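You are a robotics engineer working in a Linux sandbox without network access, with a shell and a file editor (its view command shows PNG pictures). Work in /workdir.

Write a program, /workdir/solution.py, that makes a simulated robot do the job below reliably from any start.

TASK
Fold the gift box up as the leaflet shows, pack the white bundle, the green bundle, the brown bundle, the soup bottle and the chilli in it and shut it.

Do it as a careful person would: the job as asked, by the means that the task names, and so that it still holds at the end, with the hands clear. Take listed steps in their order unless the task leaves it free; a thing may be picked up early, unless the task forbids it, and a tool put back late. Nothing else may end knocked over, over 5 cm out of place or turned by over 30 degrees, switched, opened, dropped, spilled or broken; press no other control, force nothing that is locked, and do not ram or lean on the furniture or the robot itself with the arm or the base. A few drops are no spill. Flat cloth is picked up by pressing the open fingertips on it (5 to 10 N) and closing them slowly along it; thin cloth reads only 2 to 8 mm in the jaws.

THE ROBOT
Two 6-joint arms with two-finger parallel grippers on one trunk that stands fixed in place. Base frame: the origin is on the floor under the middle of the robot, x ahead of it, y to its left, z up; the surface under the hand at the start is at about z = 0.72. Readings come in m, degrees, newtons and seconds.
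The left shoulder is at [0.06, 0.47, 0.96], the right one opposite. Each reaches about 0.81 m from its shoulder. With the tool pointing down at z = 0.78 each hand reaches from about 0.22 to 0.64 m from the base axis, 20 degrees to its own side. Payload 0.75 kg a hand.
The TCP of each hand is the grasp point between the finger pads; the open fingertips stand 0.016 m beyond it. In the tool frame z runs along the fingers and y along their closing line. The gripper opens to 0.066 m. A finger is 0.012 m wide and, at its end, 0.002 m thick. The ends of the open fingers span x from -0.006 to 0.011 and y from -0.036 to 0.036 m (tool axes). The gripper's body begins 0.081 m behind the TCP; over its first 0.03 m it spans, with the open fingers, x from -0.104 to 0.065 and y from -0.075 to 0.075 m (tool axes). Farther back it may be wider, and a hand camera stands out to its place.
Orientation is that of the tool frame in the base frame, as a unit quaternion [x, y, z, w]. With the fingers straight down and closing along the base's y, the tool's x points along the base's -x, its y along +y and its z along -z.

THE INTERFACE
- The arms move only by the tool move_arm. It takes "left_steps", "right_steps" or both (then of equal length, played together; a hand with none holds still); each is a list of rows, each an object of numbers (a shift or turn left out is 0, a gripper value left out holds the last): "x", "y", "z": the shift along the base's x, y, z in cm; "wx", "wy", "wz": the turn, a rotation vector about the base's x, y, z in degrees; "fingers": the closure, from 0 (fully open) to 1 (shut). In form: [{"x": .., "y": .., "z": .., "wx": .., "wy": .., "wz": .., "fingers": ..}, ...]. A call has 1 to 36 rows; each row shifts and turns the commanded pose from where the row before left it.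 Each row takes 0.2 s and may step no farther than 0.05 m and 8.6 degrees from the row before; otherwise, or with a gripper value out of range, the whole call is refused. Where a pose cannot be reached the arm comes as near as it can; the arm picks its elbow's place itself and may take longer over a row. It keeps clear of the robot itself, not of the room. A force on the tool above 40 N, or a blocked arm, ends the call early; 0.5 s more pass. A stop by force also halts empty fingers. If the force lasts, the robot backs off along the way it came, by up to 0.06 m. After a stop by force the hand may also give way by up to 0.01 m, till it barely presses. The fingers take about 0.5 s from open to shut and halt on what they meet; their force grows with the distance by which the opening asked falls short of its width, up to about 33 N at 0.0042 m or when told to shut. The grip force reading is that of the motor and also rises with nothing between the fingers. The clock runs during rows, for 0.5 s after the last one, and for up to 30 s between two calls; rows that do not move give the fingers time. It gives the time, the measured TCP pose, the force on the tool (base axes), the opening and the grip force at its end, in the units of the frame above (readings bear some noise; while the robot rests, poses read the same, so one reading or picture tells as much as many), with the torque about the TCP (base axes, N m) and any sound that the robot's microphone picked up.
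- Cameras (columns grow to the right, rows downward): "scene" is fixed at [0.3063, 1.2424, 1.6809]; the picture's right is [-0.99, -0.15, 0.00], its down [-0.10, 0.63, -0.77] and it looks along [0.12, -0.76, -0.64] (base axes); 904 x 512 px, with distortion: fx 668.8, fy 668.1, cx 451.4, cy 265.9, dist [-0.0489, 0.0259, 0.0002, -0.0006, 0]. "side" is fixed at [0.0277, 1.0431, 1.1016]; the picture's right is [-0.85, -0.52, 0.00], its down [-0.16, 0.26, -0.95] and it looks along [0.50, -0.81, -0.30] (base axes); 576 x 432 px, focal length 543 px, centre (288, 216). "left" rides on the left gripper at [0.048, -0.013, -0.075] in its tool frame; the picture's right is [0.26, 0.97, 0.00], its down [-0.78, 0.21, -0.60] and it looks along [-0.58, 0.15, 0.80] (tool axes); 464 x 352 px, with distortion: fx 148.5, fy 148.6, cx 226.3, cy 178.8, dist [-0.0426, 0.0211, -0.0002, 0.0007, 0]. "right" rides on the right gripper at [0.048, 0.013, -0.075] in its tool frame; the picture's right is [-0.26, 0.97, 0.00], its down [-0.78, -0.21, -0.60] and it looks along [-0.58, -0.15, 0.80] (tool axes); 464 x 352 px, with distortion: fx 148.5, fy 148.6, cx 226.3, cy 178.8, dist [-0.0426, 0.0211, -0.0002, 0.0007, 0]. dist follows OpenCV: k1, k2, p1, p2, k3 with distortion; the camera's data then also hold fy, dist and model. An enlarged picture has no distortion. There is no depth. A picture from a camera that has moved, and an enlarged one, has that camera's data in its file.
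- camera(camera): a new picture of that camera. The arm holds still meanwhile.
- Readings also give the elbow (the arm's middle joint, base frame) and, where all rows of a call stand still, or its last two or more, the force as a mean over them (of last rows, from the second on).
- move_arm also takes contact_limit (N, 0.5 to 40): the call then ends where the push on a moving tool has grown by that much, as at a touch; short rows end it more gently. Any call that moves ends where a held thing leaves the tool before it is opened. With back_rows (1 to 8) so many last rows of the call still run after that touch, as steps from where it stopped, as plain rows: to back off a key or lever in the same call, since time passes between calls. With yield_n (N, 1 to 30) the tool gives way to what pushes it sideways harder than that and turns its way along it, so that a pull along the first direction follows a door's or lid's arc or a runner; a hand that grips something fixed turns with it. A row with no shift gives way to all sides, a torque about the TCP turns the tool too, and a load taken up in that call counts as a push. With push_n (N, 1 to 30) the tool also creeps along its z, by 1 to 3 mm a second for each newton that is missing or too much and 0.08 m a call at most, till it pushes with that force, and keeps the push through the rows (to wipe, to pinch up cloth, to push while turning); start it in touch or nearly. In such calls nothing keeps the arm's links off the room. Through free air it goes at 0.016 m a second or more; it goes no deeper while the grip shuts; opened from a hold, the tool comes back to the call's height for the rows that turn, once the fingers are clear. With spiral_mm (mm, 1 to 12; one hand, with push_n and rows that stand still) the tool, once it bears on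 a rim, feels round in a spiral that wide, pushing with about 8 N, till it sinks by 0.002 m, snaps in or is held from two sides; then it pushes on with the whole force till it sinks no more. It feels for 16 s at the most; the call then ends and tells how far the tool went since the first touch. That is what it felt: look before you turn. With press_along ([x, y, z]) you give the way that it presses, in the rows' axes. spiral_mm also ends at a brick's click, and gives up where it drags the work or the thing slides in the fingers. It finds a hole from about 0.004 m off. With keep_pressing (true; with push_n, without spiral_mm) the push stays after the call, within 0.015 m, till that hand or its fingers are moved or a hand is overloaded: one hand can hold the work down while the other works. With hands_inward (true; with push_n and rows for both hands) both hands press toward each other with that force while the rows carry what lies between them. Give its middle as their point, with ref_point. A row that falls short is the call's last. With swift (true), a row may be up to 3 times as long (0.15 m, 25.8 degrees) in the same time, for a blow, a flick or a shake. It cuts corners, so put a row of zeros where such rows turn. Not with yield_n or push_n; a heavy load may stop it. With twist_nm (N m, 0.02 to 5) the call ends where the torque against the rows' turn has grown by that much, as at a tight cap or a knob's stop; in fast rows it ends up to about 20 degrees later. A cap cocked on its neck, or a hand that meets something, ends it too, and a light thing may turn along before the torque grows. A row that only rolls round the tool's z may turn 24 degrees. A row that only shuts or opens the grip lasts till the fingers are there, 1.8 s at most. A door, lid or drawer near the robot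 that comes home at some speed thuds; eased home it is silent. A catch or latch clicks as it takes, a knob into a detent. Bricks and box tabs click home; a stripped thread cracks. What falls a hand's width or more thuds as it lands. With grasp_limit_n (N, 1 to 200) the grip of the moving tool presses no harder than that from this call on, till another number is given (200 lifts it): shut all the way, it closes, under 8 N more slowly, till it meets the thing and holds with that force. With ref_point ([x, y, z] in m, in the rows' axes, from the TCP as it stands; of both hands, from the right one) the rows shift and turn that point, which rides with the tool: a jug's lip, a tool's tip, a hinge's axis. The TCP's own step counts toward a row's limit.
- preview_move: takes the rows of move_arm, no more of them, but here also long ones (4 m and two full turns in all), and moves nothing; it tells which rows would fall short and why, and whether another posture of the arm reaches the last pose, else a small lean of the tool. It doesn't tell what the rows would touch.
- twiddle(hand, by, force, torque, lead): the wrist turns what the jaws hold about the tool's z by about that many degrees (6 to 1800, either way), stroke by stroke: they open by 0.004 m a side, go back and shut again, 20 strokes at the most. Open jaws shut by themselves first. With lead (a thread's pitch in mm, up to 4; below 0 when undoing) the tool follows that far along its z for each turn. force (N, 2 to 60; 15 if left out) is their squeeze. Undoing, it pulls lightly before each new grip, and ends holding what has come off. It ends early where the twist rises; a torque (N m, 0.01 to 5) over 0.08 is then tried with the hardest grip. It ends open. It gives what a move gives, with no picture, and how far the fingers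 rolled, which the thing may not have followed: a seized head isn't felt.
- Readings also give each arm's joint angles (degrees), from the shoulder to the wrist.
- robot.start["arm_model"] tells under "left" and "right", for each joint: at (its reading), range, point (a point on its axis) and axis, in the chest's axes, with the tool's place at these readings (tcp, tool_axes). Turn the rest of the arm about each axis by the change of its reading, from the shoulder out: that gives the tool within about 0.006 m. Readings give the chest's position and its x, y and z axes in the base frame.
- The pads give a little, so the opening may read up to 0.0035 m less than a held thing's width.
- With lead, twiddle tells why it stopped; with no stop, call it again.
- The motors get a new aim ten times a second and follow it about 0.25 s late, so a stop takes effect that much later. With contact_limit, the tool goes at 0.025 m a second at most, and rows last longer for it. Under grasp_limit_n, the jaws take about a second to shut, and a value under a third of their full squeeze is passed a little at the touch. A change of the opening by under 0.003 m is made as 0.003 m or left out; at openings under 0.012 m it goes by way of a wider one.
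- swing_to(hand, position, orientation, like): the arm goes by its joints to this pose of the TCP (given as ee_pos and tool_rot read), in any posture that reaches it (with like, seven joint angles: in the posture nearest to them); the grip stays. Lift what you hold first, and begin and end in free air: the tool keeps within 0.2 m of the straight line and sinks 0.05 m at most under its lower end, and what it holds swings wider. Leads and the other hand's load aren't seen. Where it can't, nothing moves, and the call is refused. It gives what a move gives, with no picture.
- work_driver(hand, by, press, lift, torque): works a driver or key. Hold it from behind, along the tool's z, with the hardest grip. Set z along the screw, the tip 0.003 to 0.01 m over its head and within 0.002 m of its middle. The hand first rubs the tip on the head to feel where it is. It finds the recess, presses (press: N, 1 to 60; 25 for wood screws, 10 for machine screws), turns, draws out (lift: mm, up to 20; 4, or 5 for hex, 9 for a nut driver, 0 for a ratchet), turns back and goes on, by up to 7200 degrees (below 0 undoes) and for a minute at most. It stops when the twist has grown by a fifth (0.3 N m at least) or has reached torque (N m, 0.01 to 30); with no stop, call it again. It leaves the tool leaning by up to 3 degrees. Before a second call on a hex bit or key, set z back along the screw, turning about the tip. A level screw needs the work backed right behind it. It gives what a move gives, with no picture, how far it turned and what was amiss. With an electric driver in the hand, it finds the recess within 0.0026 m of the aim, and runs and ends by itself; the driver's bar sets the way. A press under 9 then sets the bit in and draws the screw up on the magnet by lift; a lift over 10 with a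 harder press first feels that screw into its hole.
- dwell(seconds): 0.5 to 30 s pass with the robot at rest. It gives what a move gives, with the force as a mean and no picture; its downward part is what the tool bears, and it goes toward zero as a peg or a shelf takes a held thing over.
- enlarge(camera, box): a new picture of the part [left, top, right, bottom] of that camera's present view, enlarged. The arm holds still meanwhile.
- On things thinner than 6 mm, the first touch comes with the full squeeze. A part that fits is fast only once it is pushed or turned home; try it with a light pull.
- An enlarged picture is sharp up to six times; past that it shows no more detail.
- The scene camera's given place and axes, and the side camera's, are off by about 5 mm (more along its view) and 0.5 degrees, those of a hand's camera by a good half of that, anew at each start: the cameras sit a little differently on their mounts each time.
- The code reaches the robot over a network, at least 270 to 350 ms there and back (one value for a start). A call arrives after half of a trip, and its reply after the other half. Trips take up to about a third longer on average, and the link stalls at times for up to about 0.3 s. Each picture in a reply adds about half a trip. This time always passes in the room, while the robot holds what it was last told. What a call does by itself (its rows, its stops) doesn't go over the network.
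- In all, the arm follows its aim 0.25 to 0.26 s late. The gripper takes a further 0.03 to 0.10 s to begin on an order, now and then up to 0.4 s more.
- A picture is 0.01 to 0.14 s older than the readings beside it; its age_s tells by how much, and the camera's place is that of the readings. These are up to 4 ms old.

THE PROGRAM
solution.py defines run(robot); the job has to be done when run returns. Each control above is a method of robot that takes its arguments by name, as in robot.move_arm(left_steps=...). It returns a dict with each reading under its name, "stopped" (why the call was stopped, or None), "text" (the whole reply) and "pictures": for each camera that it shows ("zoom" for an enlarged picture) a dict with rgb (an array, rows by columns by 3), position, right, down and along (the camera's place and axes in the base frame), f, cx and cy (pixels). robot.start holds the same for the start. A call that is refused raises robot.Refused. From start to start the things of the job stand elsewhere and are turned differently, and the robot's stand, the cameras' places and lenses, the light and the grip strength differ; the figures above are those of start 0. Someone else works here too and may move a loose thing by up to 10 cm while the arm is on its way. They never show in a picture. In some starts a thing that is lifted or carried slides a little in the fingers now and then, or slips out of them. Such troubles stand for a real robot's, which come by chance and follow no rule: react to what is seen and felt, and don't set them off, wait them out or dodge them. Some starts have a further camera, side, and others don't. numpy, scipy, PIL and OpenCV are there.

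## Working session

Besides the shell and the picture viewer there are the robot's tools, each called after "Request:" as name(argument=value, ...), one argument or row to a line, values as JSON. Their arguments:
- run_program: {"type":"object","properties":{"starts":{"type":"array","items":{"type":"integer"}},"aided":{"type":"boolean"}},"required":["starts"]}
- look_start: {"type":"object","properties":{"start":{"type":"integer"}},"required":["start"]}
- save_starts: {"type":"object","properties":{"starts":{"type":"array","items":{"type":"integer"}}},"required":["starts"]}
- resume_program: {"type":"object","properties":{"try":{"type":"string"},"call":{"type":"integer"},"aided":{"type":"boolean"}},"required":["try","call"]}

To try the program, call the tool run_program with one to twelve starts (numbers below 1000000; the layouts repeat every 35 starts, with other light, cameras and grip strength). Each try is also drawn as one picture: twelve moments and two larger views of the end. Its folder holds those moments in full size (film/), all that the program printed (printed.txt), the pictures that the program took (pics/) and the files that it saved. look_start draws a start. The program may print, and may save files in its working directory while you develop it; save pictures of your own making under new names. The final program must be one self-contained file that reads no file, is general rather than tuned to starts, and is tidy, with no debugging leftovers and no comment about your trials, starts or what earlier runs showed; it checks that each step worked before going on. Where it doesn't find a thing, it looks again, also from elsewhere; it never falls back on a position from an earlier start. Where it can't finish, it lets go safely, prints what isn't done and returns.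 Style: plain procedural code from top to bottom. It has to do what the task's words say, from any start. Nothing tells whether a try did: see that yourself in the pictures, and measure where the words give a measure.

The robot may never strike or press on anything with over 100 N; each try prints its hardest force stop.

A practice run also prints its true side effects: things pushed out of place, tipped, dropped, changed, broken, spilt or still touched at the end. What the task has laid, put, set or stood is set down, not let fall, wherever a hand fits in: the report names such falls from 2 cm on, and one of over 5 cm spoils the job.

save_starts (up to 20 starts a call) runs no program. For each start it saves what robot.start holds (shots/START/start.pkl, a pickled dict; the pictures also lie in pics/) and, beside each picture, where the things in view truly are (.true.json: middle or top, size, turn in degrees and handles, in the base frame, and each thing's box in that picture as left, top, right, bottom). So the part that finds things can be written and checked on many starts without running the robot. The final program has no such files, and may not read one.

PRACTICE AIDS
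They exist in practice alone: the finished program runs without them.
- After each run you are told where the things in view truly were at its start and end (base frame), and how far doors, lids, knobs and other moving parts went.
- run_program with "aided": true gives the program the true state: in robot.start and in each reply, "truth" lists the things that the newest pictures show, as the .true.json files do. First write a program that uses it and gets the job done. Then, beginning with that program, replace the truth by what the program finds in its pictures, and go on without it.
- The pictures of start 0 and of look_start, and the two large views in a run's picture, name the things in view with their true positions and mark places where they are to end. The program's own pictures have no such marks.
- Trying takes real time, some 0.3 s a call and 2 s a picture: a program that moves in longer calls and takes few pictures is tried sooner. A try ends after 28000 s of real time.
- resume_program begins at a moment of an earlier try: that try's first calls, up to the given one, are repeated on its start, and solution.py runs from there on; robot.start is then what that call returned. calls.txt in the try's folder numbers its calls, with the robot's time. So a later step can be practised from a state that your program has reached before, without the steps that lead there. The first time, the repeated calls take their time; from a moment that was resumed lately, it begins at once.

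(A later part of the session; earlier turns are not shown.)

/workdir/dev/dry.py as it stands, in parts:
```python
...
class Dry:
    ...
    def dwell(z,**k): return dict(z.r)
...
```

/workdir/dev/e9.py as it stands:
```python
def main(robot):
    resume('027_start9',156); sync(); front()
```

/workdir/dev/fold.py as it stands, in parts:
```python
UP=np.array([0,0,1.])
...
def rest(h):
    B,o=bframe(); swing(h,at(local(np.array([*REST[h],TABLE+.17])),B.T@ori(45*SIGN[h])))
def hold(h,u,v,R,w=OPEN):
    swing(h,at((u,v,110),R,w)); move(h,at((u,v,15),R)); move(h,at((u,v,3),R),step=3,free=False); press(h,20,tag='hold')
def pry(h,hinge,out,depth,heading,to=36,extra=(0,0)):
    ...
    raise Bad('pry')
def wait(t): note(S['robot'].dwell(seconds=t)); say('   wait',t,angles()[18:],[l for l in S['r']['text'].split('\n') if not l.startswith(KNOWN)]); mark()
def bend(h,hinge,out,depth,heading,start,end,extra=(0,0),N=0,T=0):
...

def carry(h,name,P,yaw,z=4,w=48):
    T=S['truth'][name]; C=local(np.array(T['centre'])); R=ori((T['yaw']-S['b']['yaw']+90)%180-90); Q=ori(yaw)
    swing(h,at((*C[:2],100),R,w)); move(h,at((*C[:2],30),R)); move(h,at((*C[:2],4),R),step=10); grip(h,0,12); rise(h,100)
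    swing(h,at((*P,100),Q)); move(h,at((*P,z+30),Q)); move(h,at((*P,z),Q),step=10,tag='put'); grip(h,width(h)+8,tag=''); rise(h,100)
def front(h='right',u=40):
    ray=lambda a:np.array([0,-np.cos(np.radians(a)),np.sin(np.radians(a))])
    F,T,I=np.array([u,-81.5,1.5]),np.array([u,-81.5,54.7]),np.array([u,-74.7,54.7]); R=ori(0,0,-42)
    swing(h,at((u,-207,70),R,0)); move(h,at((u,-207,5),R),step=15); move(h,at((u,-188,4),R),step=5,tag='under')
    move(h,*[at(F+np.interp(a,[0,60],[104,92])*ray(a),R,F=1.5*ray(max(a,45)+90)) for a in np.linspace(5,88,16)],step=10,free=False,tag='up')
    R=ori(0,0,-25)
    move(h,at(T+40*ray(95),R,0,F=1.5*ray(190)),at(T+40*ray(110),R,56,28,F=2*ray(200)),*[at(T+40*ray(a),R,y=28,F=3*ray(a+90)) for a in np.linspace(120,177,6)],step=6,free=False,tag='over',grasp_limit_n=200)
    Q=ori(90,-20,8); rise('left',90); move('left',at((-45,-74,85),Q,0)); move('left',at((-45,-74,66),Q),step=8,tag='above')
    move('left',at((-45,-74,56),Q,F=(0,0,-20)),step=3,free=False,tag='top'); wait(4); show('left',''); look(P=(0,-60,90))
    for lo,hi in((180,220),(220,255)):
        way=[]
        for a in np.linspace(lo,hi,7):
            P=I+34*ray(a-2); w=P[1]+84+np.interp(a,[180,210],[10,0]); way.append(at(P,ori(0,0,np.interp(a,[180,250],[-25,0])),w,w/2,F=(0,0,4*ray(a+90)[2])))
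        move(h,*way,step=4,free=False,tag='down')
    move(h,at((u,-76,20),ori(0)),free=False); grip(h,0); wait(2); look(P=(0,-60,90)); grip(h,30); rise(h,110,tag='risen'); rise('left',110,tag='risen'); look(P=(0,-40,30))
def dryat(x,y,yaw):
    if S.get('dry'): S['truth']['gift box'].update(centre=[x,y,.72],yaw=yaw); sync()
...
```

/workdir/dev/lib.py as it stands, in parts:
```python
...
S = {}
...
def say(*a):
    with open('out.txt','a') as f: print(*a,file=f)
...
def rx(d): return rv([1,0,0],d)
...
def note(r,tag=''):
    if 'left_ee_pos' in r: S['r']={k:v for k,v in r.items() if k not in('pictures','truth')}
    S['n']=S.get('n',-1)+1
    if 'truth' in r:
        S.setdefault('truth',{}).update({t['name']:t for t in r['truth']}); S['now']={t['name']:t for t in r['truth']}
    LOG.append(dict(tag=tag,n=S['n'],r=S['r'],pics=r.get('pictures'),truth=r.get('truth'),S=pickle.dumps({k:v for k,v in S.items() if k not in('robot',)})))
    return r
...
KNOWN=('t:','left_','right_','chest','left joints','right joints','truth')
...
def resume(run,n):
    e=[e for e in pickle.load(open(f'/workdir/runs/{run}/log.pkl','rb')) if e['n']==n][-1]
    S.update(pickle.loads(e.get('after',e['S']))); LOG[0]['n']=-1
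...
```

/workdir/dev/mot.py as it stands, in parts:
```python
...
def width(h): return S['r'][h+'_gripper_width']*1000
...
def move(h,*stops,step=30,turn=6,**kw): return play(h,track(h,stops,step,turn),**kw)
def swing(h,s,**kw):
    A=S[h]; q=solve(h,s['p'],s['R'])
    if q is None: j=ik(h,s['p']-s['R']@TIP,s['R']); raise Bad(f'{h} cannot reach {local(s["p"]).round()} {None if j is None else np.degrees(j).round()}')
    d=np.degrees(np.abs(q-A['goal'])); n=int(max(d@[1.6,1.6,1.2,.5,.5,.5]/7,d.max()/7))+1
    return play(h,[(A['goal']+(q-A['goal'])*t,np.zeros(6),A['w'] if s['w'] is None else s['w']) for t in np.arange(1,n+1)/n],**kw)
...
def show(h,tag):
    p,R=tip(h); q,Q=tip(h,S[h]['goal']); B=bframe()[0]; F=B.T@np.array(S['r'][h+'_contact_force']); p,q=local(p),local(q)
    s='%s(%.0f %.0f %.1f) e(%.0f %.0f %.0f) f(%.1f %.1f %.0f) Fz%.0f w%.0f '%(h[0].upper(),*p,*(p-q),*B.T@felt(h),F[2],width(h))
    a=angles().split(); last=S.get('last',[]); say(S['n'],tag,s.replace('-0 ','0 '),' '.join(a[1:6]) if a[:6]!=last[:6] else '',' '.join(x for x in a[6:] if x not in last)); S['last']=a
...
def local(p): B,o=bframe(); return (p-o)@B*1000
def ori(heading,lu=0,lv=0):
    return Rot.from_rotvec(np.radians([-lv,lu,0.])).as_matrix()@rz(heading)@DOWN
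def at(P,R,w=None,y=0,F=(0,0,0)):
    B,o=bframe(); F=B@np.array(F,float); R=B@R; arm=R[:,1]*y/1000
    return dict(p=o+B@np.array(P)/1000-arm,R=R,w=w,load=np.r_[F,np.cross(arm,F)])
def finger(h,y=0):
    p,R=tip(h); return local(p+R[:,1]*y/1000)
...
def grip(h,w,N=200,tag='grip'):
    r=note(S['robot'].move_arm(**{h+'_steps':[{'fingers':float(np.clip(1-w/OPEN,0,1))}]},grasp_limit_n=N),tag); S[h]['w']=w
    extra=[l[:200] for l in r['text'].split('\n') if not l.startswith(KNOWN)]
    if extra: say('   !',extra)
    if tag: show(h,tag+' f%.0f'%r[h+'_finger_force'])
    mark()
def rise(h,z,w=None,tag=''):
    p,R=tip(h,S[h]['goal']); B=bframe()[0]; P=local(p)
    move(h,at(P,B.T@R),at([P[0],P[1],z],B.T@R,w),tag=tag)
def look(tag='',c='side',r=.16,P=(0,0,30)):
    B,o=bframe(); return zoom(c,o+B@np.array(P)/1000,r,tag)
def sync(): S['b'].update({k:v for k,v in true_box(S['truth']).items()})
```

View /workdir/tmp/m.png

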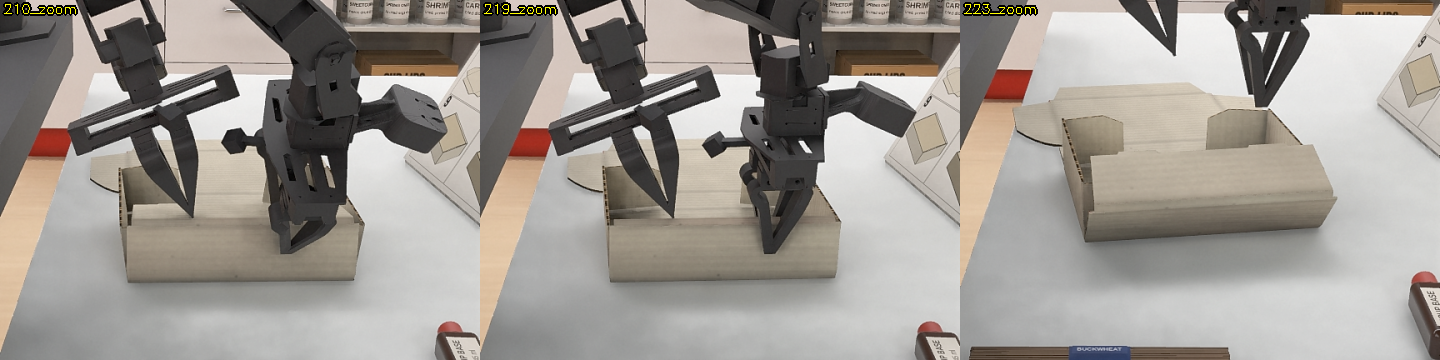

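```bash
cd /workdir/dev && python3 - <<'E'
s=open('fold.py').read()
s=s.replace("""move('left',at((-45,-74,56),Q,F=(0,0,-20)),step=3,free=False,tag='top'); wait(4); show('left',''); look(P=(0,-60,90))""","""move('left',at((-45,-74,60),Q,F=(0,0,-10)),at((-45,-78,56),Q,F=(0,-2,-20)),step=3,free=False,tag='top')
    for i in range(8):
        note(S['robot'].dwell(seconds=5)); show('left','')
        if finger('left')[2]<57.5: break""")
s=s.replace("P=I+34*ray(a-2)","P=I+np.interp(a,[180,255],[34,42])*ray(a-2)")
s=s.replace("""move(h,at((u,-76,20),ori(0)),free=False); grip(h,0); wait(2); look(P=(0,-60,90)); grip(h,30); rise(h,110,tag='risen'); rise('left',110,tag='risen');""","""move(h,at((u,-76,12),ori(0)),free=False); grip(h,0,12); wait(2); grip(h,0); wait(1); rise('left',140,tag='risen'); grip(h,30); rise(h,80,tag='risen');""")
open('fold.py','w').write(s)
s=open('mot.py').read()
s=s.replace("if not l.startswith(KNOWN)]","if not l.startswith(KNOWN) and 'left the tool' not in l and 'stops so far' not in l]")
open('mot.py','w').write(s)
E
./mk fold.py e9.py;python3 dry.py 9 027_start9 156 2>&1 | tail -4
```

```text
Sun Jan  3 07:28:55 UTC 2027
dry ok, t=511
```

Request:
resume_program(
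  try="027_start9",
  call=156,
  aided=true,
)

```text
start 9: the program ran to its end; ended at 565 s after 28 calls; force stops 0; side effects: gift box front is still touched; gift box inner is still touched; picture: runs/034_start9/film.png
truly, at the start (base frame, m): gift box middle [0.399, 0.111, 0.721], turned 15.0 degrees; white bundle middle [0.467, -0.145, 0.73], turned -7.0 degrees; gift box inside top [0.398, 0.113, 0.723], turned 15.0 degrees; green bundle middle [0.341, -0.219, 0.73], turned -3.0 degrees; brown bundle middle [0.313, -0.306, 0.73], turned 2.0 degrees; soup bottle middle [0.552, -0.236, 0.732], turned 88.0 degrees; chilli middle [0.517, -0.355, 0.733], turned 4.0 degrees; gift box left front ear middle [0.303, -0.026, 0.721], turned to -0.0 degrees (shut 90.0, open 0.0); gift box left side middle [0.275, 0.078, 0.721], turned to 0.0 degrees (shut 90.0, open 0.0); gift box front wall middle [0.427, 0.007, 0.721], turned to -0.0 degrees (shut 90.0, open 0.0); gift box wall top middle [0.435, -0.022, 0.721], turned to -0.0 degrees (shut 90.0, open 0.0); gift box inner wall middle [0.442, -0.05, 0.721], turned to -0.0 degrees (shut 90.0, open 0.0); gift box left back ear middle [0.247, 0.182, 0.721], turned to 0.0 degrees (shut 90.0, open 0.0); gift box back wall middle [0.37, 0.216, 0.721], turned to -0.0 degrees (shut 90.0, open 0.0); gift box right front ear middle [0.55, 0.041, 0.721], turned to -0.0 degrees (shut 90.0, open 0.0); gift box right side middle [0.522, 0.145, 0.721], turned to 0.0 degrees (shut 90.0, open 0.0)
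truly, at the end (base frame, m): gift box middle [0.391, 0.0, 0.722], turned 5.0 degrees; white bundle middle [0.36, -0.388, 0.73], turned -7.0 degrees; gift box inside top [0.391, 0.002, 0.723], turned 5.0 degrees; green bundle middle [0.406, -0.46, 0.73], turned 0.0 degrees; brown bundle middle [0.313, -0.306, 0.73], turned 2.0 degrees; soup bottle middle [0.552, -0.236, 0.732], turned 88.0 degrees; chilli middle [0.517, -0.355, 0.733], turned 4.0 degrees; gift box right front ear middle [0.471, -0.071, 0.749], turned to 89.6 degrees (shut 90.0, open 0.0); gift box inner wall middle [0.398, -0.071, 0.751], turned to 92.7 degrees (shut 90.0, open 0.0); gift box front wall middle [0.399, -0.082, 0.749], turned to 89.0 degrees (shut 90.0, open 0.0); gift box wall top middle [0.399, -0.079, 0.776], turned to 76.9 degrees (shut 90.0, open 0.0); gift box left front ear middle [0.327, -0.085, 0.749], turned to 89.6 degrees (shut 90.0, open 0.0); gift box right side middle [0.492, 0.01, 0.748], turned to 89.6 degrees (shut 90.0, open 0.0); gift box left side middle [0.29, -0.01, 0.748], turned to 89.6 degrees (shut 90.0, open 0.0); gift box right back ear middle [0.456, 0.089, 0.748], turned to 82.0 degrees (shut 90.0, open 0.0); gift box left back ear middle [0.311, 0.074, 0.748], turned to 84.1 degrees (shut 90.0, open 0.0)
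truly, parts that move: gift box left front ear turns from 90 (shut) to 0 (open) degrees: -0 at the start, -0 to 96.3 on the way, 89.6 at the end; gift box left side turns from 90 (shut) to 0 (open) degrees: 0 at the start, 0 to 89.6 on the way, 89.6 at the end; gift box front wall turns from 90 (shut) to 0 (open) degrees: -0 at the start, -0 to 91.3 on the way, 89 at the end; gift box wall top turns from 90 (shut) to 0 (open) degrees: -0 at the start, -0.3 to 89.4 on the way, 76.9 at the end; gift box inner wall turns from 90 (shut) to 0 (open) degrees: -0 at the start, -0 to 92.7 on the way, 92.7 at the end; gift box left back ear turns from 90 (shut) to 0 (open) degrees: 0 at the start, 0 to 84.2 on the way, 84.1 at the end; gift box back wall turns from 90 (shut) to 0 (open) degrees: -0 at the start, -0 to -0 on the way, 0 at the end; gift box right front ear turns from 90 (shut) to 0 (open) degrees: -0 at the start, -0 to 96.4 on the way, 89.6 at the end
```

```bash
cd /workdir && dev/last 3 480
```

```text
/workdir/runs/034_start9
159 under R(39 -192 1.9) e(-1 -4 -2) f(1.8 2.0 -0) Fz3 w0   I12
160 up R(38 -80 94.7) e(-2 5 1) f(0.5 0.9 -0) Fz1 w0  391 -1 721 y4 t0 F78 T8 I27 RS81 LS81 RF87
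161 over R(38 -62 47.4) e(-2 5 2) f(0.4 -0.4 -5) Fz6 w57   F91 T40 I50 RF96
164 above L(-42 -73 66.3) e(3 1 0) f(-0.0 -0.6 -1) Fz2 w0   T41 I52 RS82 LS82 LF96
165 top L(-42 -77 61.6) e(3 1 6) f(1.5 -5.7 -25) Fz24 w0  391 -1 722 y4 t0 F86 T47 I55 RF89 LF89
166  L(-42 -78 61.1) e(3 0 5) f(1.3 -5.3 -25) Fz23 w0  391 -2 722 y4 t0 F85 T54 I49 RS83 LS83
167  L(-42 -78 60.8) e(3 0 5) f(1.2 -5.0 -24) Fz22 w0   F84 T58 I45 RS84 LS84
168  L(-42 -78 60.4) e(3 0 4) f(1.1 -4.9 -24) Fz21 w0   T62 I42 RS85 LS85
169  L(-43 -78 60.1) e(2 0 4) f(1.0 -4.5 -24) Fz20 w0   T65 I40
170  L(-43 -78 59.9) e(2 0 4) f(1.0 -4.5 -24) Fz21 w0   F83 T67 I38 RS86 LS86
171  L(-43 -78 59.7) e(2 0 4) f(1.0 -4.5 -24) Fz22 w0   T69 I37
172  L(-43 -79 59.5) e(2 -1 3) f(1.0 -4.4 -23) Fz20 w0   T71 I36
173  L(-43 -79 59.4) e(2 -1 3) f(1.0 -4.4 -23) Fz21 w0   T72 I35 RS87 LS87
176 down R(41 -63 30.8) e(1 1 3) f(0.8 0.9 -6) Fz4 w40  389 0 721 y6 t0 F85 T77 I53 RS90 LS90
178 down R(42 -70 20.1) e(2 3 6) f(-0.1 -0.2 -5) Fz3 w22  389 0 721 y5 t0 F89 T89 I71 RF90 LF90
180 grip f10 R(43 -72 19.8) e(3 4 8) f(-0.8 -0.9 -4) Fz0 w20  391 -1 722 y5 t0 I74
   wait 2 t0 F89 T89 I74 RS90 LS90 RF90 LF90 RB82 LB84 []
182 grip f31 R(44 -72 20.6) e(4 4 9) f(-0.8 -0.8 -5) Fz-1 w17  391 0 722 y5 t0 T82 I84
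   wait 1 0 F89 T80 I87 RS90 LS90 RF90 LF90 RB82 LB84 []
   ! ['left hand out of reach, approached as far as the arm can: row 5 (row 5: the arm would meet the other arm; short by 0.045 m and 2.0 degrees)']
184 risen L(-32 -89 83.7) e(13 -11 -56) f(-17.6 35.1 41) Fz-2 w0   T77 I92
Traceback (most recent call last):
  File "solution.py", line 262, in rise
    move(h,at(P,B.T@R),at([P[0],P[1],z],B.T@R,w),tag=tag)
    ~~~~^^^^^^^^^^^^^^^^^^^^^^^^^^^^^^^^^^^^^^^^^^^^^^^^^
  File "solution.py", line 229, in move
    def move(h,*stops,step=30,turn=6,**kw): return play(h,track(h,stops,step,turn),**kw)
                                                   ~~~~^^^^^^^^^^^^^^^^^^^^^^^^^^^^^^^^^
  File "solution.py", line 225, in play
    if r['stopped'] or 'out of reach' in r['text']: show(h,tag); forget(h); raise Bad('stopped')
                                                                            ^^^^^^^^^^^^^^^^^^^^
<run_path>.Bad: stopped
```

```bash
cd /workdir/dev && python3 - <<'E'
s=open('fold.py').read()
a=s.index("    Q=ori(90,-20,8)"); b=s.index("def dryat")
s=s[:a]+'''    way=[]
    for a in np.linspace(180,245,12):
        P=I+np.interp(a,[180,245],[34,42])*ray(a-2); w=P[1]+84+np.interp(a,[180,210],[10,0]); way.append(at(P,ori(0,0,np.interp(a,[180,240],[-25,0])),w,w/2,F=(0,0,4*ray(a+90)[2])))
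    move(h,*way,step=4,free=False,tag='down')
    move(h,at((u,-74,12),ori(0)),free=False); grip(h,0)
    for i in range(8):
        note(S['robot'].dwell(seconds=2)); show(h,'')
        if width(h)<10: break
    grip(h,0,5)
    Q=ori(90,-20,8); rise('left',90); move('left',at((-60,-76,85),Q,0)); move('left',at((-60,-76,66),Q),step=8,tag='above')
    move('left',at((-60,-76,60),Q,F=(0,0,-10)),at((-60,-76,56),Q,F=(0,0,-20)),step=3,free=False,tag='top')
    for i in range(8):
        wait(2); show('left','')
        if finger('left')[2]<58: break
    grip(h,22); move('left',at((-60,-76,60),Q),at((-60,-60,110),Q),tag='off'); rise(h,80,tag='risen'); look(P=(0,-40,30))
'''+s[b:]
s=s.replace("def front(h='right',u=40)","def front(h='right',u=60)")
open('fold.py','w').write(s)
E
./mk fold.py e9.py;python3 dry.py 9 027_start9 156 2>&1 | tail -4
```

```text
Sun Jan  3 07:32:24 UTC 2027
dry ok, t=508
```

Request:
resume_program(
  try="027_start9",
  call=156,
  aided=true,
)

```text
start 9: the program ran to its end; ended at 536 s after 26 calls; force stops 0; side effects: none; picture: runs/035_start9/film.png
truly, at the start (base frame, m): gift box middle [0.399, 0.111, 0.721], turned 15.0 degrees; white bundle middle [0.467, -0.145, 0.73], turned -7.0 degrees; gift box inside top [0.398, 0.113, 0.723], turned 15.0 degrees; green bundle middle [0.341, -0.219, 0.73], turned -3.0 degrees; brown bundle middle [0.313, -0.306, 0.73], turned 2.0 degrees; soup bottle middle [0.552, -0.236, 0.732], turned 88.0 degrees; chilli middle [0.517, -0.355, 0.733], turned 4.0 degrees; gift box left front ear middle [0.303, -0.026, 0.721], turned to -0.0 degrees (shut 90.0, open 0.0); gift box left side middle [0.275, 0.078, 0.721], turned to 0.0 degrees (shut 90.0, open 0.0); gift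 box front wall middle [0.427, 0.007, 0.721], turned to -0.0 degrees (shut 90.0, open 0.0); gift box wall top middle [0.435, -0.022, 0.721], turned to -0.0 degrees (shut 90.0, open 0.0); gift box inner wall middle [0.442, -0.05, 0.721], turned to -0.0 degrees (shut 90.0, open 0.0); gift box left back ear middle [0.247, 0.182, 0.721], turned to 0.0 degrees (shut 90.0, open 0.0); gift box back wall middle [0.37, 0.216, 0.721], turned to -0.0 degrees (shut 90.0, open 0.0); gift box right front ear middle [0.55, 0.041, 0.721], turned to -0.0 degrees (shut 90.0, open 0.0); gift box right side middle [0.522, 0.145, 0.721], turned to 0.0 degrees (shut 90.0, open 0.0)
truly, at the end (base frame, m): gift box middle [0.391, 0.01, 0.722], turned 5.0 degrees; white bundle middle [0.36, -0.388, 0.73], turned -7.0 degrees; gift box inside top [0.391, 0.012, 0.723], turned 5.0 degrees; green bundle middle [0.406, -0.46, 0.73], turned 0.0 degrees; brown bundle middle [0.313, -0.306, 0.73], turned 2.0 degrees; soup bottle middle [0.552, -0.236, 0.732], turned 88.0 degrees; chilli middle [0.517, -0.355, 0.733], turned 4.0 degrees; gift box right front ear middle [0.471, -0.063, 0.749], turned to 86.0 degrees (shut 90.0, open 0.0); gift box inner wall middle [0.399, -0.079, 0.778], turned to 71.3 degrees (shut 90.0, open 0.0); gift box wall top middle [0.402, -0.104, 0.767], turned to 39.9 degrees (shut 90.0, open 0.0); gift box left front ear middle [0.326, -0.076, 0.749], turned to 86.0 degrees (shut 90.0, open 0.0); gift box front wall middle [0.4, -0.088, 0.742], turned to 51.4 degrees (shut 90.0, open 0.0); gift box right side middle [0.493, 0.019, 0.748], turned to 88.4 degrees (shut 90.0, open 0.0); gift box left side middle [0.289, 0.001, 0.748], turned to 88.4 degrees (shut 90.0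, open 0.0); gift box left back ear middle [0.311, 0.084, 0.749], turned to 84.1 degrees (shut 90.0, open 0.0); gift box right back ear middle [0.457, 0.099, 0.749], turned to 82.0 degrees (shut 90.0, open 0.0)
truly, parts that move: gift box left front ear turns from 90 (shut) to 0 (open) degrees: -0 at the start, -0 to 89.9 on the way, 86 at the end; gift box left side turns from 90 (shut) to 0 (open) degrees: 0 at the start, 0 to 88.9 on the way, 88.4 at the end; gift box front wall turns from 90 (shut) to 0 (open) degrees: -0 at the start, -0 to 91.3 on the way, 51.4 at the end; gift box wall top turns from 90 (shut) to 0 (open) degrees: -0 at the start, -0.1 to 69.9 on the way, 39.9 at the end; gift box inner wall turns from 90 (shut) to 0 (open) degrees: -0 at the start, -0 to 123.1 on the way, 71.3 at the end; gift box left back ear turns from 90 (shut) to 0 (open) degrees: 0 at the start, 0 to 84.2 on the way, 84.1 at the end; gift box back wall turns from 90 (shut) to 0 (open) degrees: -0 at the start, -0 to -0 on the way, -0 at the end; gift box right front ear turns from 90 (shut) to 0 (open) degrees: -0 at the start, -0 to 96.5 on the way, 86 at the end
```

```bash
cd /workdir && dev/last 3 480
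```

```text
/workdir/runs/035_start9
159 under R(60 -192 2.1) e(0 -4 -2) f(2.0 2.2 -1) Fz2 w0   I13
160 up R(58 -80 94.7) e(-2 5 1) f(-0.6 0.0 -0) Fz2 w0  391 -1 721 y4 t0 F79 T8 I26 RS81 LS81 RF87
161 over R(58 -61 47.0) e(-2 6 2) f(1.2 0.3 -5) Fz6 w56   F91 T42 I48 RF96
162 down R(61 -64 35.7) e(1 6 18) f(4.1 3.0 -16) Fz23 w35  392 -1 721 y4 t0 F90 T25 I104 RS83 LS83 RF91
164 grip f29 R(64 -70 32.4) e(4 4 20) f(2.8 2.3 -15) Fz10 w22  393 0 721 y5 t0 F89 T36 I113 RS85 LS85 RF90
165  R(65 -75 31.3) e(5 -1 19) f(3.1 3.3 -15) Fz9 w10  394 0 721 y5 t0 F90 T51 I123 RS87 LS87
166 grip f8 R(66 -75 30.9) e(6 -1 19) f(2.6 2.9 -14) Fz8 w11   T53 I120 RS88 LS88
169 above L(-57 -75 66.6) e(3 1 1) f(-0.8 1.0 0) Fz1 w0  396 3 721 y5 t0 I121 LF90
170 top L(-57 -73 60.9) e(3 3 5) f(1.1 -3.3 -25) Fz26 w0  396 3 722 y5 t0 T54 I120
   wait 2 0 F90 T70 I108 RS88 LS88 RF90 LF90 RB82 LB84 []
171  L(-57 -72 59.3) e(3 4 3) f(0.9 -2.9 -24) Fz24 w0   T70 I108
   wait 2 0 F90 T70 I108 RS88 LS88 RF90 LF90 RB82 LB84 []
172  L(-57 -72 59.3) e(3 4 3) f(0.9 -2.9 -24) Fz23 w0   
   wait 2 0 F90 T70 I108 RS88 LS88 RF90 LF90 RB82 LB84 []
173  L(-57 -72 59.4) e(3 4 3) f(0.9 -2.8 -24) Fz23 w0   
   wait 2 0 F90 T70 I108 RS88 LS88 RF90 LF90 RB82 LB84 []
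174  L(-57 -72 59.4) e(3 4 3) f(0.8 -2.6 -23) Fz22 w0   
   wait 2 0 F90 T70 I108 RS88 LS88 RF90 LF90 RB82 LB84 []
175  L(-57 -72 59.4) e(3 4 3) f(0.8 -2.6 -23) Fz23 w0  396 3 722 y6 t0 
   wait 2 0 F90 T70 I108 RS88 LS88 RF90 LF90 RB82 LB84 []
176  L(-57 -72 59.4) e(3 4 3) f(0.8 -2.6 -23) Fz23 w0   
   wait 2 0 F90 T70 I108 RS88 LS88 RF90 LF90 RB82 LB84 []
177  L(-57 -72 59.4) e(3 4 3) f(0.8 -2.6 -23) Fz24 w0   
   wait 2 0 F90 T70 I108 RS88 LS88 RF90 LF90 RB82 LB84 []
178  L(-57 -72 59.4) e(3 4 3) f(0.8 -2.6 -23) Fz23 w0   
179 grip f0 R(68 -73 27.9) e(8 1 16) f(0.0 0.7 -10) Fz0 w22   
180 off L(-59 -61 109.8) e(1 -1 -0) f(-0.5 1.1 0) Fz-2 w0  396 -1 722 y5 t0 F88 T57 I99
181 risen R(61 -70 82.5) e(1 4 2) f(0.0 -0.4 -2) Fz-2 w22  391 10 722 y5 t0 F51 T40 I71 RF86 LF86
```

```bash
cd /workdir/dev && python3 - <<'E'
s=open('fold.py').read()
s=s.replace("""        if width(h)<10: break
    grip(h,0,5)
""","""        if width(h)<11: break
    grip(h,19); move(h,at((u,-74,9),ori(0),F=-3*UP),free=False,tag='low'); grip(h,0); move(h,at(finger(h),ori(0)),free=False,tag='ease')
""")
s=s.replace("""    for i in range(8):
        wait(2); show('left','')
""","""    for i in range(4):
        wait(2); show('left','')
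        if i==1: grip(h,0,10)
""")
open('fold.py','w').write(s)
E
./mk fold.py e9.py
```

```text
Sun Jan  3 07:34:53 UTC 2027
```

Request:
resume_program(
  try="027_start9",
  call=156,
  aided=true,
)

```text
start 9: the program ran to its end; ended at 532 s after 27 calls; force stops 0; side effects: gift box front is still touched; gift box inner is still touched; picture: runs/036_start9/film.png
truly, at the start (base frame, m): gift box middle [0.399, 0.111, 0.721], turned 15.0 degrees; white bundle middle [0.467, -0.145, 0.73], turned -7.0 degrees; gift box inside top [0.398, 0.113, 0.723], turned 15.0 degrees; green bundle middle [0.341, -0.219, 0.73], turned -3.0 degrees; brown bundle middle [0.313, -0.306, 0.73], turned 2.0 degrees; soup bottle middle [0.552, -0.236, 0.732], turned 88.0 degrees; chilli middle [0.517, -0.355, 0.733], turned 4.0 degrees; gift box left front ear middle [0.303, -0.026, 0.721], turned to -0.0 degrees (shut 90.0, open 0.0); gift box left side middle [0.275, 0.078, 0.721], turned to 0.0 degrees (shut 90.0, open 0.0); gift box front wall middle [0.427, 0.007, 0.721], turned to -0.0 degrees (shut 90.0, open 0.0); gift box wall top middle [0.435, -0.022, 0.721], turned to -0.0 degrees (shut 90.0, open 0.0); gift box inner wall middle [0.442, -0.05, 0.721], turned to -0.0 degrees (shut 90.0, open 0.0); gift box left back ear middle [0.247, 0.182, 0.721], turned to 0.0 degrees (shut 90.0, open 0.0); gift box back wall middle [0.37, 0.216, 0.721], turned to -0.0 degrees (shut 90.0, open 0.0); gift box right front ear middle [0.55, 0.041, 0.721], turned to -0.0 degrees (shut 90.0, open 0.0); gift box right side middle [0.522, 0.145, 0.721], turned to 0.0 degrees (shut 90.0, open 0.0)
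truly, at the end (base frame, m): gift box middle [0.394, -0.006, 0.771], turned 4.0 degrees; white bundle middle [0.36, -0.388, 0.73], turned -7.0 degrees; gift box inside top [0.394, -0.004, 0.773], turned 4.0 degrees; green bundle middle [0.406, -0.46, 0.73], turned 0.0 degrees; brown bundle middle [0.313, -0.306, 0.73], turned 2.0 degrees; soup bottle middle [0.552, -0.236, 0.732], turned 88.0 degrees; chilli middle [0.517, -0.355, 0.733], turned 4.0 degrees; gift box right front ear middle [0.467, -0.074, 0.818], turned to 89.5 degrees (shut 90.0, open 0.0); gift box left front ear middle [0.323, -0.085, 0.799], turned to 89.5 degrees (shut 90.0, open 0.0); gift box wall top middle [0.392, -0.078, 0.836], turned to 61.8 degrees (shut 90.0, open 0.0); gift box inner wall middle [0.394, -0.07, 0.811], turned to 101.9 degrees (shut 90.0, open 0.0); gift box front wall middle [0.395, -0.084, 0.809], turned to 88.7 degrees (shut 90.0, open 0.0); gift box right side middle [0.492, 0.005, 0.81], turned to 88.6 degrees (shut 90.0, open 0.0); gift box left side middle [0.29, -0.01, 0.785], turned to 88.6 degrees (shut 90.0, open 0.0); gift box left back ear middle [0.314, 0.073, 0.778], turned to 84.2 degrees (shut 90.0, open 0.0); gift box right back ear middle [0.458, 0.085, 0.796], turned to 82.1 degrees (shut 90.0, open 0.0)
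truly, parts that move: gift box left front ear turns from 90 (shut) to 0 (open) degrees: -0 at the start, -0 to 90 on the way, 89.5 at the end; gift box left side turns from 90 (shut) to 0 (open) degrees: 0 at the start, 0 to 88.9 on the way, 88.6 at the end; gift box front wall turns from 90 (shut) to 0 (open) degrees: -0 at the start, -0 to 91 on the way, 88.7 at the end; gift box wall top turns from 90 (shut) to 0 (open) degrees: -0 at the start, -0.1 to 75.3 on the way, 61.8 at the end; gift box inner wall turns from 90 (shut) to 0 (open) degrees: -0 at the start, -0 to 124.8 on the way, 101.9 at the end; gift box left back ear turns from 90 (shut) to 0 (open) degrees: 0 at the start, 0 to 84.2 on the way, 84.2 at the end; gift box back wall turns from 90 (shut) to 0 (open) degrees: -0 at the start, -0 to -0 on the way, -0 at the end; gift box right front ear turns from 90 (shut) to 0 (open) degrees: -0 at the start, -0 to 94 on the way, 89.5 at the end
```

```bash
cd /workdir && dev/last 3 480
```

```text
/workdir/runs/036_start9
159 under R(60 -192 2.1) e(0 -4 -2) f(1.4 1.7 -0) Fz3 w0   I13
160 up R(57 -80 94.3) e(-3 5 1) f(0.2 0.7 -0) Fz2 w0  391 -1 721 y4 t0 F79 T8 I26 RS81 LS81 RF87
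161 over R(58 -62 44.9) e(-2 5 -0) f(1.0 0.3 -4) Fz5 w56   F91 T28 I67 RF94
162 down R(61 -64 36.2) e(1 6 19) f(3.7 2.7 -16) Fz24 w35  392 -1 721 y4 t0 T21 I108 RS83 LS83 RF91
164 grip f28 R(63 -69 34.0) e(3 5 22) f(3.4 2.6 -16) Fz11 w25   F90 T28 I115 RS85 LS85 RF90
165  R(64 -74 33.0) e(4 0 21) f(3.6 3.6 -16) Fz16 w13  393 0 721 y4 t0 T41 I125 RS87 LS87
166  R(65 -76 31.1) e(5 -2 19) f(2.9 3.2 -14) Fz8 w8  393 0 721 y5 t0 F91 T57 I122 RS88 LS88
167 grip f3 R(66 -73 28.9) e(6 1 17) f(0.9 1.2 -11) Fz4 w18   F90 T45 I116
168 low R(65 -72 12.0) e(5 2 3) f(-0.8 -0.4 -5) Fz4 w18   T47 I122
169 grip f28 R(65 -76 9.8) e(5 -2 1) f(0.7 1.2 -5) Fz5 w8   T58
170 ease R(65 -76 9.8) e(0 0 -0) f(1.2 0.9 -1) Fz0 w8   T59 I120
173 above L(-58 -75 65.2) e(2 1 -1) f(-0.6 0.8 1) Fz1 w0  394 0 722 y5 t0 LF90
174 top L(-59 -74 60.3) e(1 2 4) f(1.1 -2.9 -24) Fz23 w0   T60
   wait 2 0 F90 T60 I119 RS88 LS88 RF90 LF90 RB82 LB84 []
175  L(-59 -74 60.3) e(1 2 4) f(1.1 -2.8 -24) Fz24 w0   I119
   wait 2 0 F90 T60 I119 RS88 LS88 RF90 LF90 RB82 LB84 []
176  L(-58 -74 60.3) e(2 2 4) f(1.1 -2.8 -24) Fz23 w0   
177 grip f12 R(66 -77 9.5) e(1 -1 -0) f(1.4 1.4 -1) Fz1 w9   T61
   wait 2 0 F90 T62 I118 RS88 LS88 RF90 LF90 RB82 LB84 []
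178  L(-58 -74 60.2) e(2 2 4) f(1.1 -2.8 -24) Fz23 w0   T62 I118
   wait 2 0 F90 T62 I117 RS88 LS88 RF90 LF90 RB82 LB84 []
179  L(-58 -74 60.1) e(2 2 4) f(1.0 -2.8 -24) Fz24 w0   I117
180 grip f0 R(68 -74 9.6) e(3 2 -0) f(-0.3 -0.2 -0) Fz0 w22   F89 T75 I95 RS89 LS89
181 off L(-59 -61 110.8) e(1 -1 1) f(-0.4 0.7 -0) Fz0 w0  396 -3 722 y4 t0 T65 I100
182 risen R(64 -74 79.0) e(0 2 -1) f(0.1 -0.2 0) Fz-2 w22  395 -5 771 y4 t11 T62 I102
```

```bash
cd /workdir/dev && python3 - <<'E'
s=open('fold.py').read()
s=s.replace("""    for i in range(4):
        wait(2); show('left','')
        if i==1: grip(h,0,10)
""","""    for N in (9,7,5,4,3):
        grip(h,0,N); wait(2); show('left','')
""")
s=s.replace("move(h,at(finger(h),ori(0)),free=False,tag='ease')","move(h,at(finger(h),ori(0),F=-6*UP),free=False,tag='ease')").replace("grip(h,22); move('left'","grip(h,40); move('left'").replace("F=(0,0,-20)),step=3","F=(0,2,-20)),step=3")
open('fold.py','w').write(s)
E
./mk fold.py e9.py
```

```text
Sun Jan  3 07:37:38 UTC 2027
```

Request:
resume_program(
  try="027_start9",
  call=156,
  aided=true,
)

```text
start 9: the program ran to its end; ended at 541 s after 32 calls; force stops 0; side effects: none; picture: runs/037_start9/film.png
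truly, at the start (base frame, m): gift box middle [0.399, 0.111, 0.721], turned 15.0 degrees; white bundle middle [0.467, -0.145, 0.73], turned -7.0 degrees; gift box inside top [0.398, 0.113, 0.723], turned 15.0 degrees; green bundle middle [0.341, -0.219, 0.73], turned -3.0 degrees; brown bundle middle [0.313, -0.306, 0.73], turned 2.0 degrees; soup bottle middle [0.552, -0.236, 0.732], turned 88.0 degrees; chilli middle [0.517, -0.355, 0.733], turned 4.0 degrees; gift box left front ear middle [0.303, -0.026, 0.721], turned to -0.0 degrees (shut 90.0, open 0.0); gift box left side middle [0.275, 0.078, 0.721], turned to 0.0 degrees (shut 90.0, open 0.0); gift box front wall middle [0.427, 0.007, 0.721], turned to -0.0 degrees (shut 90.0, open 0.0); gift box wall top middle [0.435, -0.022, 0.721], turned to -0.0 degrees (shut 90.0, open 0.0); gift box inner wall middle [0.442, -0.05, 0.721], turned to -0.0 degrees (shut 90.0, open 0.0); gift box left back ear middle [0.247, 0.182, 0.721], turned to 0.0 degrees (shut 90.0, open 0.0); gift box back wall middle [0.37, 0.216, 0.721], turned to -0.0 degrees (shut 90.0, open 0.0); gift box right front ear middle [0.55, 0.041, 0.721], turned to -0.0 degrees (shut 90.0, open 0.0); gift box right side middle [0.522, 0.145, 0.721], turned to 0.0 degrees (shut 90.0, open 0.0)
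truly, at the end (base frame, m): gift box middle [0.394, 0.001, 0.722], turned 5.0 degrees; white bundle middle [0.36, -0.388, 0.73], turned -7.0 degrees; gift box inside top [0.394, 0.002, 0.723], turned 5.0 degrees; green bundle middle [0.406, -0.46, 0.73], turned 0.0 degrees; brown bundle middle [0.313, -0.306, 0.73], turned 2.0 degrees; soup bottle middle [0.552, -0.236, 0.732], turned 88.0 degrees; chilli middle [0.517, -0.355, 0.733], turned 4.0 degrees; gift box right front ear middle [0.474, -0.071, 0.749], turned to 89.6 degrees (shut 90.0, open 0.0); gift box wall top middle [0.401, -0.078, 0.775], turned to 80.3 degrees (shut 90.0, open 0.0); gift box inner wall middle [0.401, -0.074, 0.75], turned to 98.8 degrees (shut 90.0, open 0.0); gift box front wall middle [0.402, -0.081, 0.748], turned to 89.5 degrees (shut 90.0, open 0.0); gift box left front ear middle [0.329, -0.084, 0.749], turned to 89.6 degrees (shut 90.0, open 0.0); gift box right side middle [0.496, 0.009, 0.748], turned to 88.9 degrees (shut 90.0, open 0.0); gift box left side middle [0.293, -0.008, 0.748], turned to 88.9 degrees (shut 90.0, open 0.0); gift box left back ear middle [0.315, 0.075, 0.749], turned to 84.2 degrees (shut 90.0, open 0.0); gift box right back ear middle [0.46, 0.089, 0.749], turned to 82.1 degrees (shut 90.0, open 0.0)
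truly, parts that move: gift box left front ear turns from 90 (shut) to 0 (open) degrees: -0 at the start, -0 to 90 on the way, 89.6 at the end; gift box left side turns from 90 (shut) to 0 (open) degrees: 0 at the start, 0 to 88.9 on the way, 88.9 at the end; gift box front wall turns from 90 (shut) to 0 (open) degrees: -0 at the start, -0 to 91.1 on the way, 89.5 at the end; gift box wall top turns from 90 (shut) to 0 (open) degrees: -0 at the start, -0.1 to 80.3 on the way, 80.3 at the end; gift box inner wall turns from 90 (shut) to 0 (open) degrees: -0 at the start, -0 to 123.5 on the way, 98.8 at the end; gift box left back ear turns from 90 (shut) to 0 (open) degrees: 0 at the start, 0 to 84.2 on the way, 84.2 at the end; gift box back wall turns from 90 (shut) to 0 (open) degrees: -0 at the start, -0 to -0 on the way, -0 at the end; gift box right front ear turns from 90 (shut) to 0 (open) degrees: -0 at the start, -0 to 95 on the way, 89.6 at the end
```

```bash
cd /workdir && N=22 dev/last 3 480
```

```text
/workdir/runs/037_start9
169 grip f27 R(64 -76 9.4) e(4 -2 0) f(0.9 1.3 -5) Fz3 w8   T58
170 ease R(63 -76 9.3) e(0 0 -0) f(0.9 0.6 -7) Fz8 w8   T59 I121
173 above L(-58 -75 64.8) e(2 1 -1) f(-0.2 -0.1 0) Fz1 w0  394 1 722 y5 t0 T60 I120 LF90
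174 top L(-59 -74 60.2) e(1 2 4) f(1.3 -1.4 -24) Fz23 w0   
175 grip f10 R(64 -76 7.2) e(0 0 -2) f(1.3 1.1 -6) Fz7 w9   T77 I104 RS89 LS89
   wait 2 0 F90 T80 I101 RS89 LS89 RF90 LF90 RB82 LB84 ['heard: click, click']
176  L(-58 -72 58.2) e(2 4 2) f(1.3 -1.5 -24) Fz23 w0   T80 I101
177 grip f8 R(64 -76 6.9) e(0 0 -2) f(1.6 1.4 -6) Fz6 w9   
   wait 2 0 F90 T80 I101 RS89 LS89 RF90 LF90 RB82 LB84 []
178  L(-58 -72 58.2) e(2 4 2) f(1.4 -1.8 -24) Fz24 w0   
179 grip f7 R(64 -76 6.9) e(0 0 -2) f(1.6 1.4 -6) Fz5 w9   
   wait 2 0 F90 T80 I101 RS89 LS89 RF90 LF90 RB82 LB84 []
180  L(-58 -72 58.2) e(2 4 2) f(1.4 -1.8 -24) Fz23 w0   
181 grip f4 R(64 -76 6.9) e(0 0 -2) f(1.6 1.4 -6) Fz4 w9   
   wait 2 0 F90 T80 I100 RS89 LS89 RF90 LF90 RB82 LB84 []
182  L(-58 -72 58.2) e(2 4 2) f(1.4 -1.8 -24) Fz23 w0   I100
183 grip f4 R(64 -76 6.8) e(0 0 -3) f(1.6 1.4 -6) Fz4 w9   
   wait 2 0 F90 T80 I100 RS89 LS89 RF90 LF90 RB82 LB84 []
184  L(-58 -72 58.2) e(2 4 2) f(1.4 -1.8 -24) Fz24 w0   
185 grip f0 R(63 -77 3.0) e(-1 -1 -6) f(1.6 1.3 -4) Fz1 w40   I99
186 off L(-59 -61 110.6) e(1 -1 1) f(-0.5 1.1 0) Fz-2 w0  394 1 721 y5 t0 
187 risen R(66 -74 79.6) e(2 1 -0) f(1.1 0.9 -1) Fz-2 w40  394 1 722 y5 t0 
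```

```bash
cd /workdir/dev && python3 - <<'E'
s=open('fold.py').read()
s=s.replace("""def carry(h,name,P,yaw,z=4,w=48):""","""def carry(h,name,P,yaw,z=9,w=48):""").replace("at((*C[:2],4),R),step=10); grip","at((*C[:2],9),R),step=10); grip").replace("grip(h,width(h)+8,tag='')","grip(h,width(h)+6,tag='')")
s+='''
def flaps():
    pry('left',(97,240),(1,0),45.5,-90); pry('left',(-97,240),(-1,0),45.5,-90); pry('left',(0,287.8),(0,1),45.2,0)
    hold('right',-40,175,ori(-90,0,-30),0); sync()
    for s,n in((-1,'left wing'),(1,'right wing')):
        swing('left',at((s*120,250,90),ori(90,0,10)))
        bend('left',(s*97,250),(s,0),45.5,90,14,168,(0,10),5); sync()
    swing('left',at((60,300,90),ori(0)))
    bend('left',(60,287.8),(0,1),45.2,0,14,168,(0,0),5); sync(); rise('right',130); look(P=(0,150,30),r=.2)
def pack():
    for n,P,y in(('brown bundle',(0,-47),0),('white bundle',(0,-17),0),('green bundle',(0,13),0),('soup bottle',(30,48),0),('chilli',(-52,48),90)):
        carry('right',n,P,y,12,56); sync()
    for n,T in S['truth'].items():
        if 'gift' not in n: say(n,local(np.array(T['centre'])).round(),T['yaw']-S['b']['yaw'],T['tilt'])
def lid_up(h='left'):
    R=ori(-90,0,-25); swing('right',at((0,-78,100),R,OPEN)); move('right',at((0,-78,66),R)); move('right',at((0,-78,57),R,F=-10*UP),step=3,free=False,tag='hold')
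    swing(h,at((0,285,80),ori(0),50)); move(h,at((0,285,22),ori(0))); grip(h,0,25)
    move(h,*[at(np.array([0,81.5,1.5])+rx(a)@[0,203,20],ori(0,0,-.6*a),F=rx(a)@UP*.7) for a in np.linspace(0,50,10)],step=15,free=False,tag='lift')
    grip(h,50); move(h,at(finger(h)+[0,-30,60],ori(0,0,-20)),tag='off'); look(P=(0,150,60),r=.2)
'''
open('fold.py','w').write(s)
open('e9.py','w').write('''def main(robot):
    resume('037_start9',176); sync(); h='right'; Q=ori(90,-20,8)
    move('left',at((-60,-76,60),Q),at((-60,-60,110),Q),tag='off'); rest('left')
    grip(h,0,25); P=finger(h); S['b'].update(x=.375,y=-.06,yaw=0); move(h,at(P,ori(0)),step=10,free=False,tag='drag'); grip(h,30); rise(h,110); sync(); dryat(.375,-.06,0)
    flaps(); rest('left'); pack(); lid_up()
''')
E
./mk fold.py e9.py;python3 dry.py 9 037_start9 176 2>&1 | tail -4
```

```text
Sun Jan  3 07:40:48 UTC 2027
dry ok, t=840
```

Request:
resume_program(
  try="037_start9",
  call=176,
  aided=true,
)

```text
start 9: the program ran to its end; ended at 662 s after 51 calls; force stops 0; side effects: none; picture: runs/038_start9/film.png
truly, at the start (base frame, m): gift box middle [0.399, 0.111, 0.721], turned 15.0 degrees; white bundle middle [0.467, -0.145, 0.73], turned -7.0 degrees; gift box inside top [0.398, 0.113, 0.723], turned 15.0 degrees; green bundle middle [0.341, -0.219, 0.73], turned -3.0 degrees; brown bundle middle [0.313, -0.306, 0.73], turned 2.0 degrees; soup bottle middle [0.552, -0.236, 0.732], turned 88.0 degrees; chilli middle [0.517, -0.355, 0.733], turned 4.0 degrees; gift box left front ear middle [0.303, -0.026, 0.721], turned to -0.0 degrees (shut 90.0, open 0.0); gift box left side middle [0.275, 0.078, 0.721], turned to 0.0 degrees (shut 90.0, open 0.0); gift box front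 wall middle [0.427, 0.007, 0.721], turned to -0.0 degrees (shut 90.0, open 0.0); gift box wall top middle [0.435, -0.022, 0.721], turned to -0.0 degrees (shut 90.0, open 0.0); gift box inner wall middle [0.442, -0.05, 0.721], turned to -0.0 degrees (shut 90.0, open 0.0); gift box left back ear middle [0.247, 0.182, 0.721], turned to 0.0 degrees (shut 90.0, open 0.0); gift box back wall middle [0.37, 0.216, 0.721], turned to -0.0 degrees (shut 90.0, open 0.0); gift box right front ear middle [0.55, 0.041, 0.721], turned to -0.0 degrees (shut 90.0, open 0.0); gift box right side middle [0.522, 0.145, 0.721], turned to 0.0 degrees (shut 90.0, open 0.0)
truly, at the end (base frame, m): gift box middle [0.384, -0.063, 0.722], turned 2.0 degrees; white bundle middle [0.36, -0.388, 0.73], turned -7.0 degrees; gift box inside top [0.384, -0.061, 0.723], turned 2.0 degrees; green bundle middle [0.406, -0.46, 0.73], turned 0.0 degrees; brown bundle middle [0.313, -0.306, 0.73], turned 2.0 degrees; soup bottle middle [0.552, -0.236, 0.732], turned 88.0 degrees; chilli middle [0.517, -0.355, 0.733], turned 4.0 degrees; gift box wall top middle [0.386, -0.141, 0.775], turned to 77.9 degrees (shut 90.0, open 0.0); gift box right lid wing middle [0.493, 0.156, 0.724], turned to 6.6 degrees (shut 90.0, open 0.0); gift box right front ear middle [0.459, -0.139, 0.749], turned to 89.6 degrees (shut 90.0, open 0.0); gift box inner wall middle [0.386, -0.138, 0.75], turned to 101.2 degrees (shut 90.0, open 0.0); gift box front wall middle [0.387, -0.145, 0.748], turned to 89.6 degrees (shut 90.0, open 0.0); gift box right side middle [0.486, -0.059, 0.748], turned to 88.8 degrees (shut 90.0, open 0.0); gift box lid middle [0.376, 0.148, 0.721], turned to 0.0 degrees (shut 90.0, open 0.0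); gift box left front ear middle [0.314, -0.144, 0.749], turned to 89.6 degrees (shut 90.0, open 0.0); gift box lid flap middle [0.372, 0.247, 0.722], turned to 0.1 degrees (shut 90.0, open 0.0)
truly, parts that move: gift box left front ear turns from 90 (shut) to 0 (open) degrees: -0 at the start, -0 to 90 on the way, 89.6 at the end; gift box left side turns from 90 (shut) to 0 (open) degrees: 0 at the start, 0 to 88.9 on the way, 88.8 at the end; gift box front wall turns from 90 (shut) to 0 (open) degrees: -0 at the start, -0 to 91.1 on the way, 89.6 at the end; gift box wall top turns from 90 (shut) to 0 (open) degrees: -0 at the start, -0.1 to 79.5 on the way, 77.9 at the end; gift box inner wall turns from 90 (shut) to 0 (open) degrees: -0 at the start, -0 to 123.5 on the way, 101.2 at the end; gift box left back ear turns from 90 (shut) to 0 (open) degrees: 0 at the start, 0 to 84.2 on the way, 84.2 at the end; gift box back wall turns from 90 (shut) to 0 (open) degrees: -0 at the start, -0.3 to -0 on the way, -0 at the end; gift box right front ear turns from 90 (shut) to 0 (open) degrees: -0 at the start, -0 to 95 on the way, 89.6 at the end
```

```bash
cd /workdir && dev/last 2 560
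```

```text
/workdir/runs/038_start9
177 off L(-59 -61 110.7) e(1 -1 1) f(-0.2 0.3 -0) Fz-1 w0   T80 I101
180 grip f32 R(59 -80 6.9) e(0 0 -2) f(1.7 1.4 -6) Fz6 w8   
181 drag R(60 -77 7.2) e(1 3 0) f(0.4 0.0 -1) Fz-2 w8  376 -58 722 y1 t0 T79
182 grip f0 R(60 -78 6.9) e(0 1 -0) f(0.2 -0.1 -0) Fz-1 w30  375 -58 722 y1 t0 T78
   pry (97, 240) over 6.2 [ 95.8 239.1   4.6] [147.4 238.8   2. ]
190 pried L(120 238 80.5) e(-1 -1 -1) f(-0.4 0.4 1) Fz-2 w54  377 -59 722 y0 t0 
   pry (97, 240) over -1.4 [101.7 238.2   4.6] [145.7 237.9   2.4]
197 pried L(123 237 79.6) e(0 -1 -1) f(-0.9 0.7 1) Fz-2 w55  379 -61 721 y1 t0 
   pry (97, 240) over 5.0 [ 96.1 238.1   4.4] [146.5 237.8   1.8]
204 pried L(121 237 80.3) e(0 -1 -1) f(-0.4 0.3 1) Fz-1 w55  380 -61 722 y1 t0 
   pry (97, 240) over 0.1 [102.8 236.2   4.4] [148.4 236.    2.5]
211 pry L(110 238 5.5) e(-11 2 -12) f(-0.8 1.3 -9) Fz5 w0  386 -60 722 y0 t0 RB82
212 pried L(125 236 80.2) e(0 0 -0) f(-1.5 0.9 1) Fz0 w54  383 -62 722 y1 t0 LF90
   pry (97, 240) over -1.0 [100.2 237.4   4.4] [144.6 237.2   2. ]
219 pried L(121 236 78.8) e(-1 -1 -1) f(-1.2 0.9 2) Fz-1 w54  384 -64 721 y2 t0 
   pry (97, 240) over 3.9 [ 96.4 237.8   4.5] [145.8 237.6   2. ]
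226 pry L(103 239 6.4) e(-13 1 -13) f(3.0 -0.8 -12) Fz7 w1  387 -63 722 y1 t0 RW7
227 pried L(120 239 79.9) e(0 1 -1) f(-1.1 0.7 1) Fz1 w54  384 -63 722 y2 t0 LF90
Traceback (most recent call last):
  File "solution.py", line 390, in main
    flaps(); rest('left'); pack(); lid_up()
    ~~~~~^^
  File "solution.py", line 369, in flaps
    pry('left',(97,240),(1,0),45.5,-90); pry('left',(-97,240),(-1,0),45.5,-90); pry('left',(0,287.8),(0,1),45.2,0)
    ~~~^^^^^^^^^^^^^^^^^^^^^^^^^^^^^^^^
  File "solution.py", line 284, in pry
    raise Bad('pry')
<run_path>.Bad: pry
```

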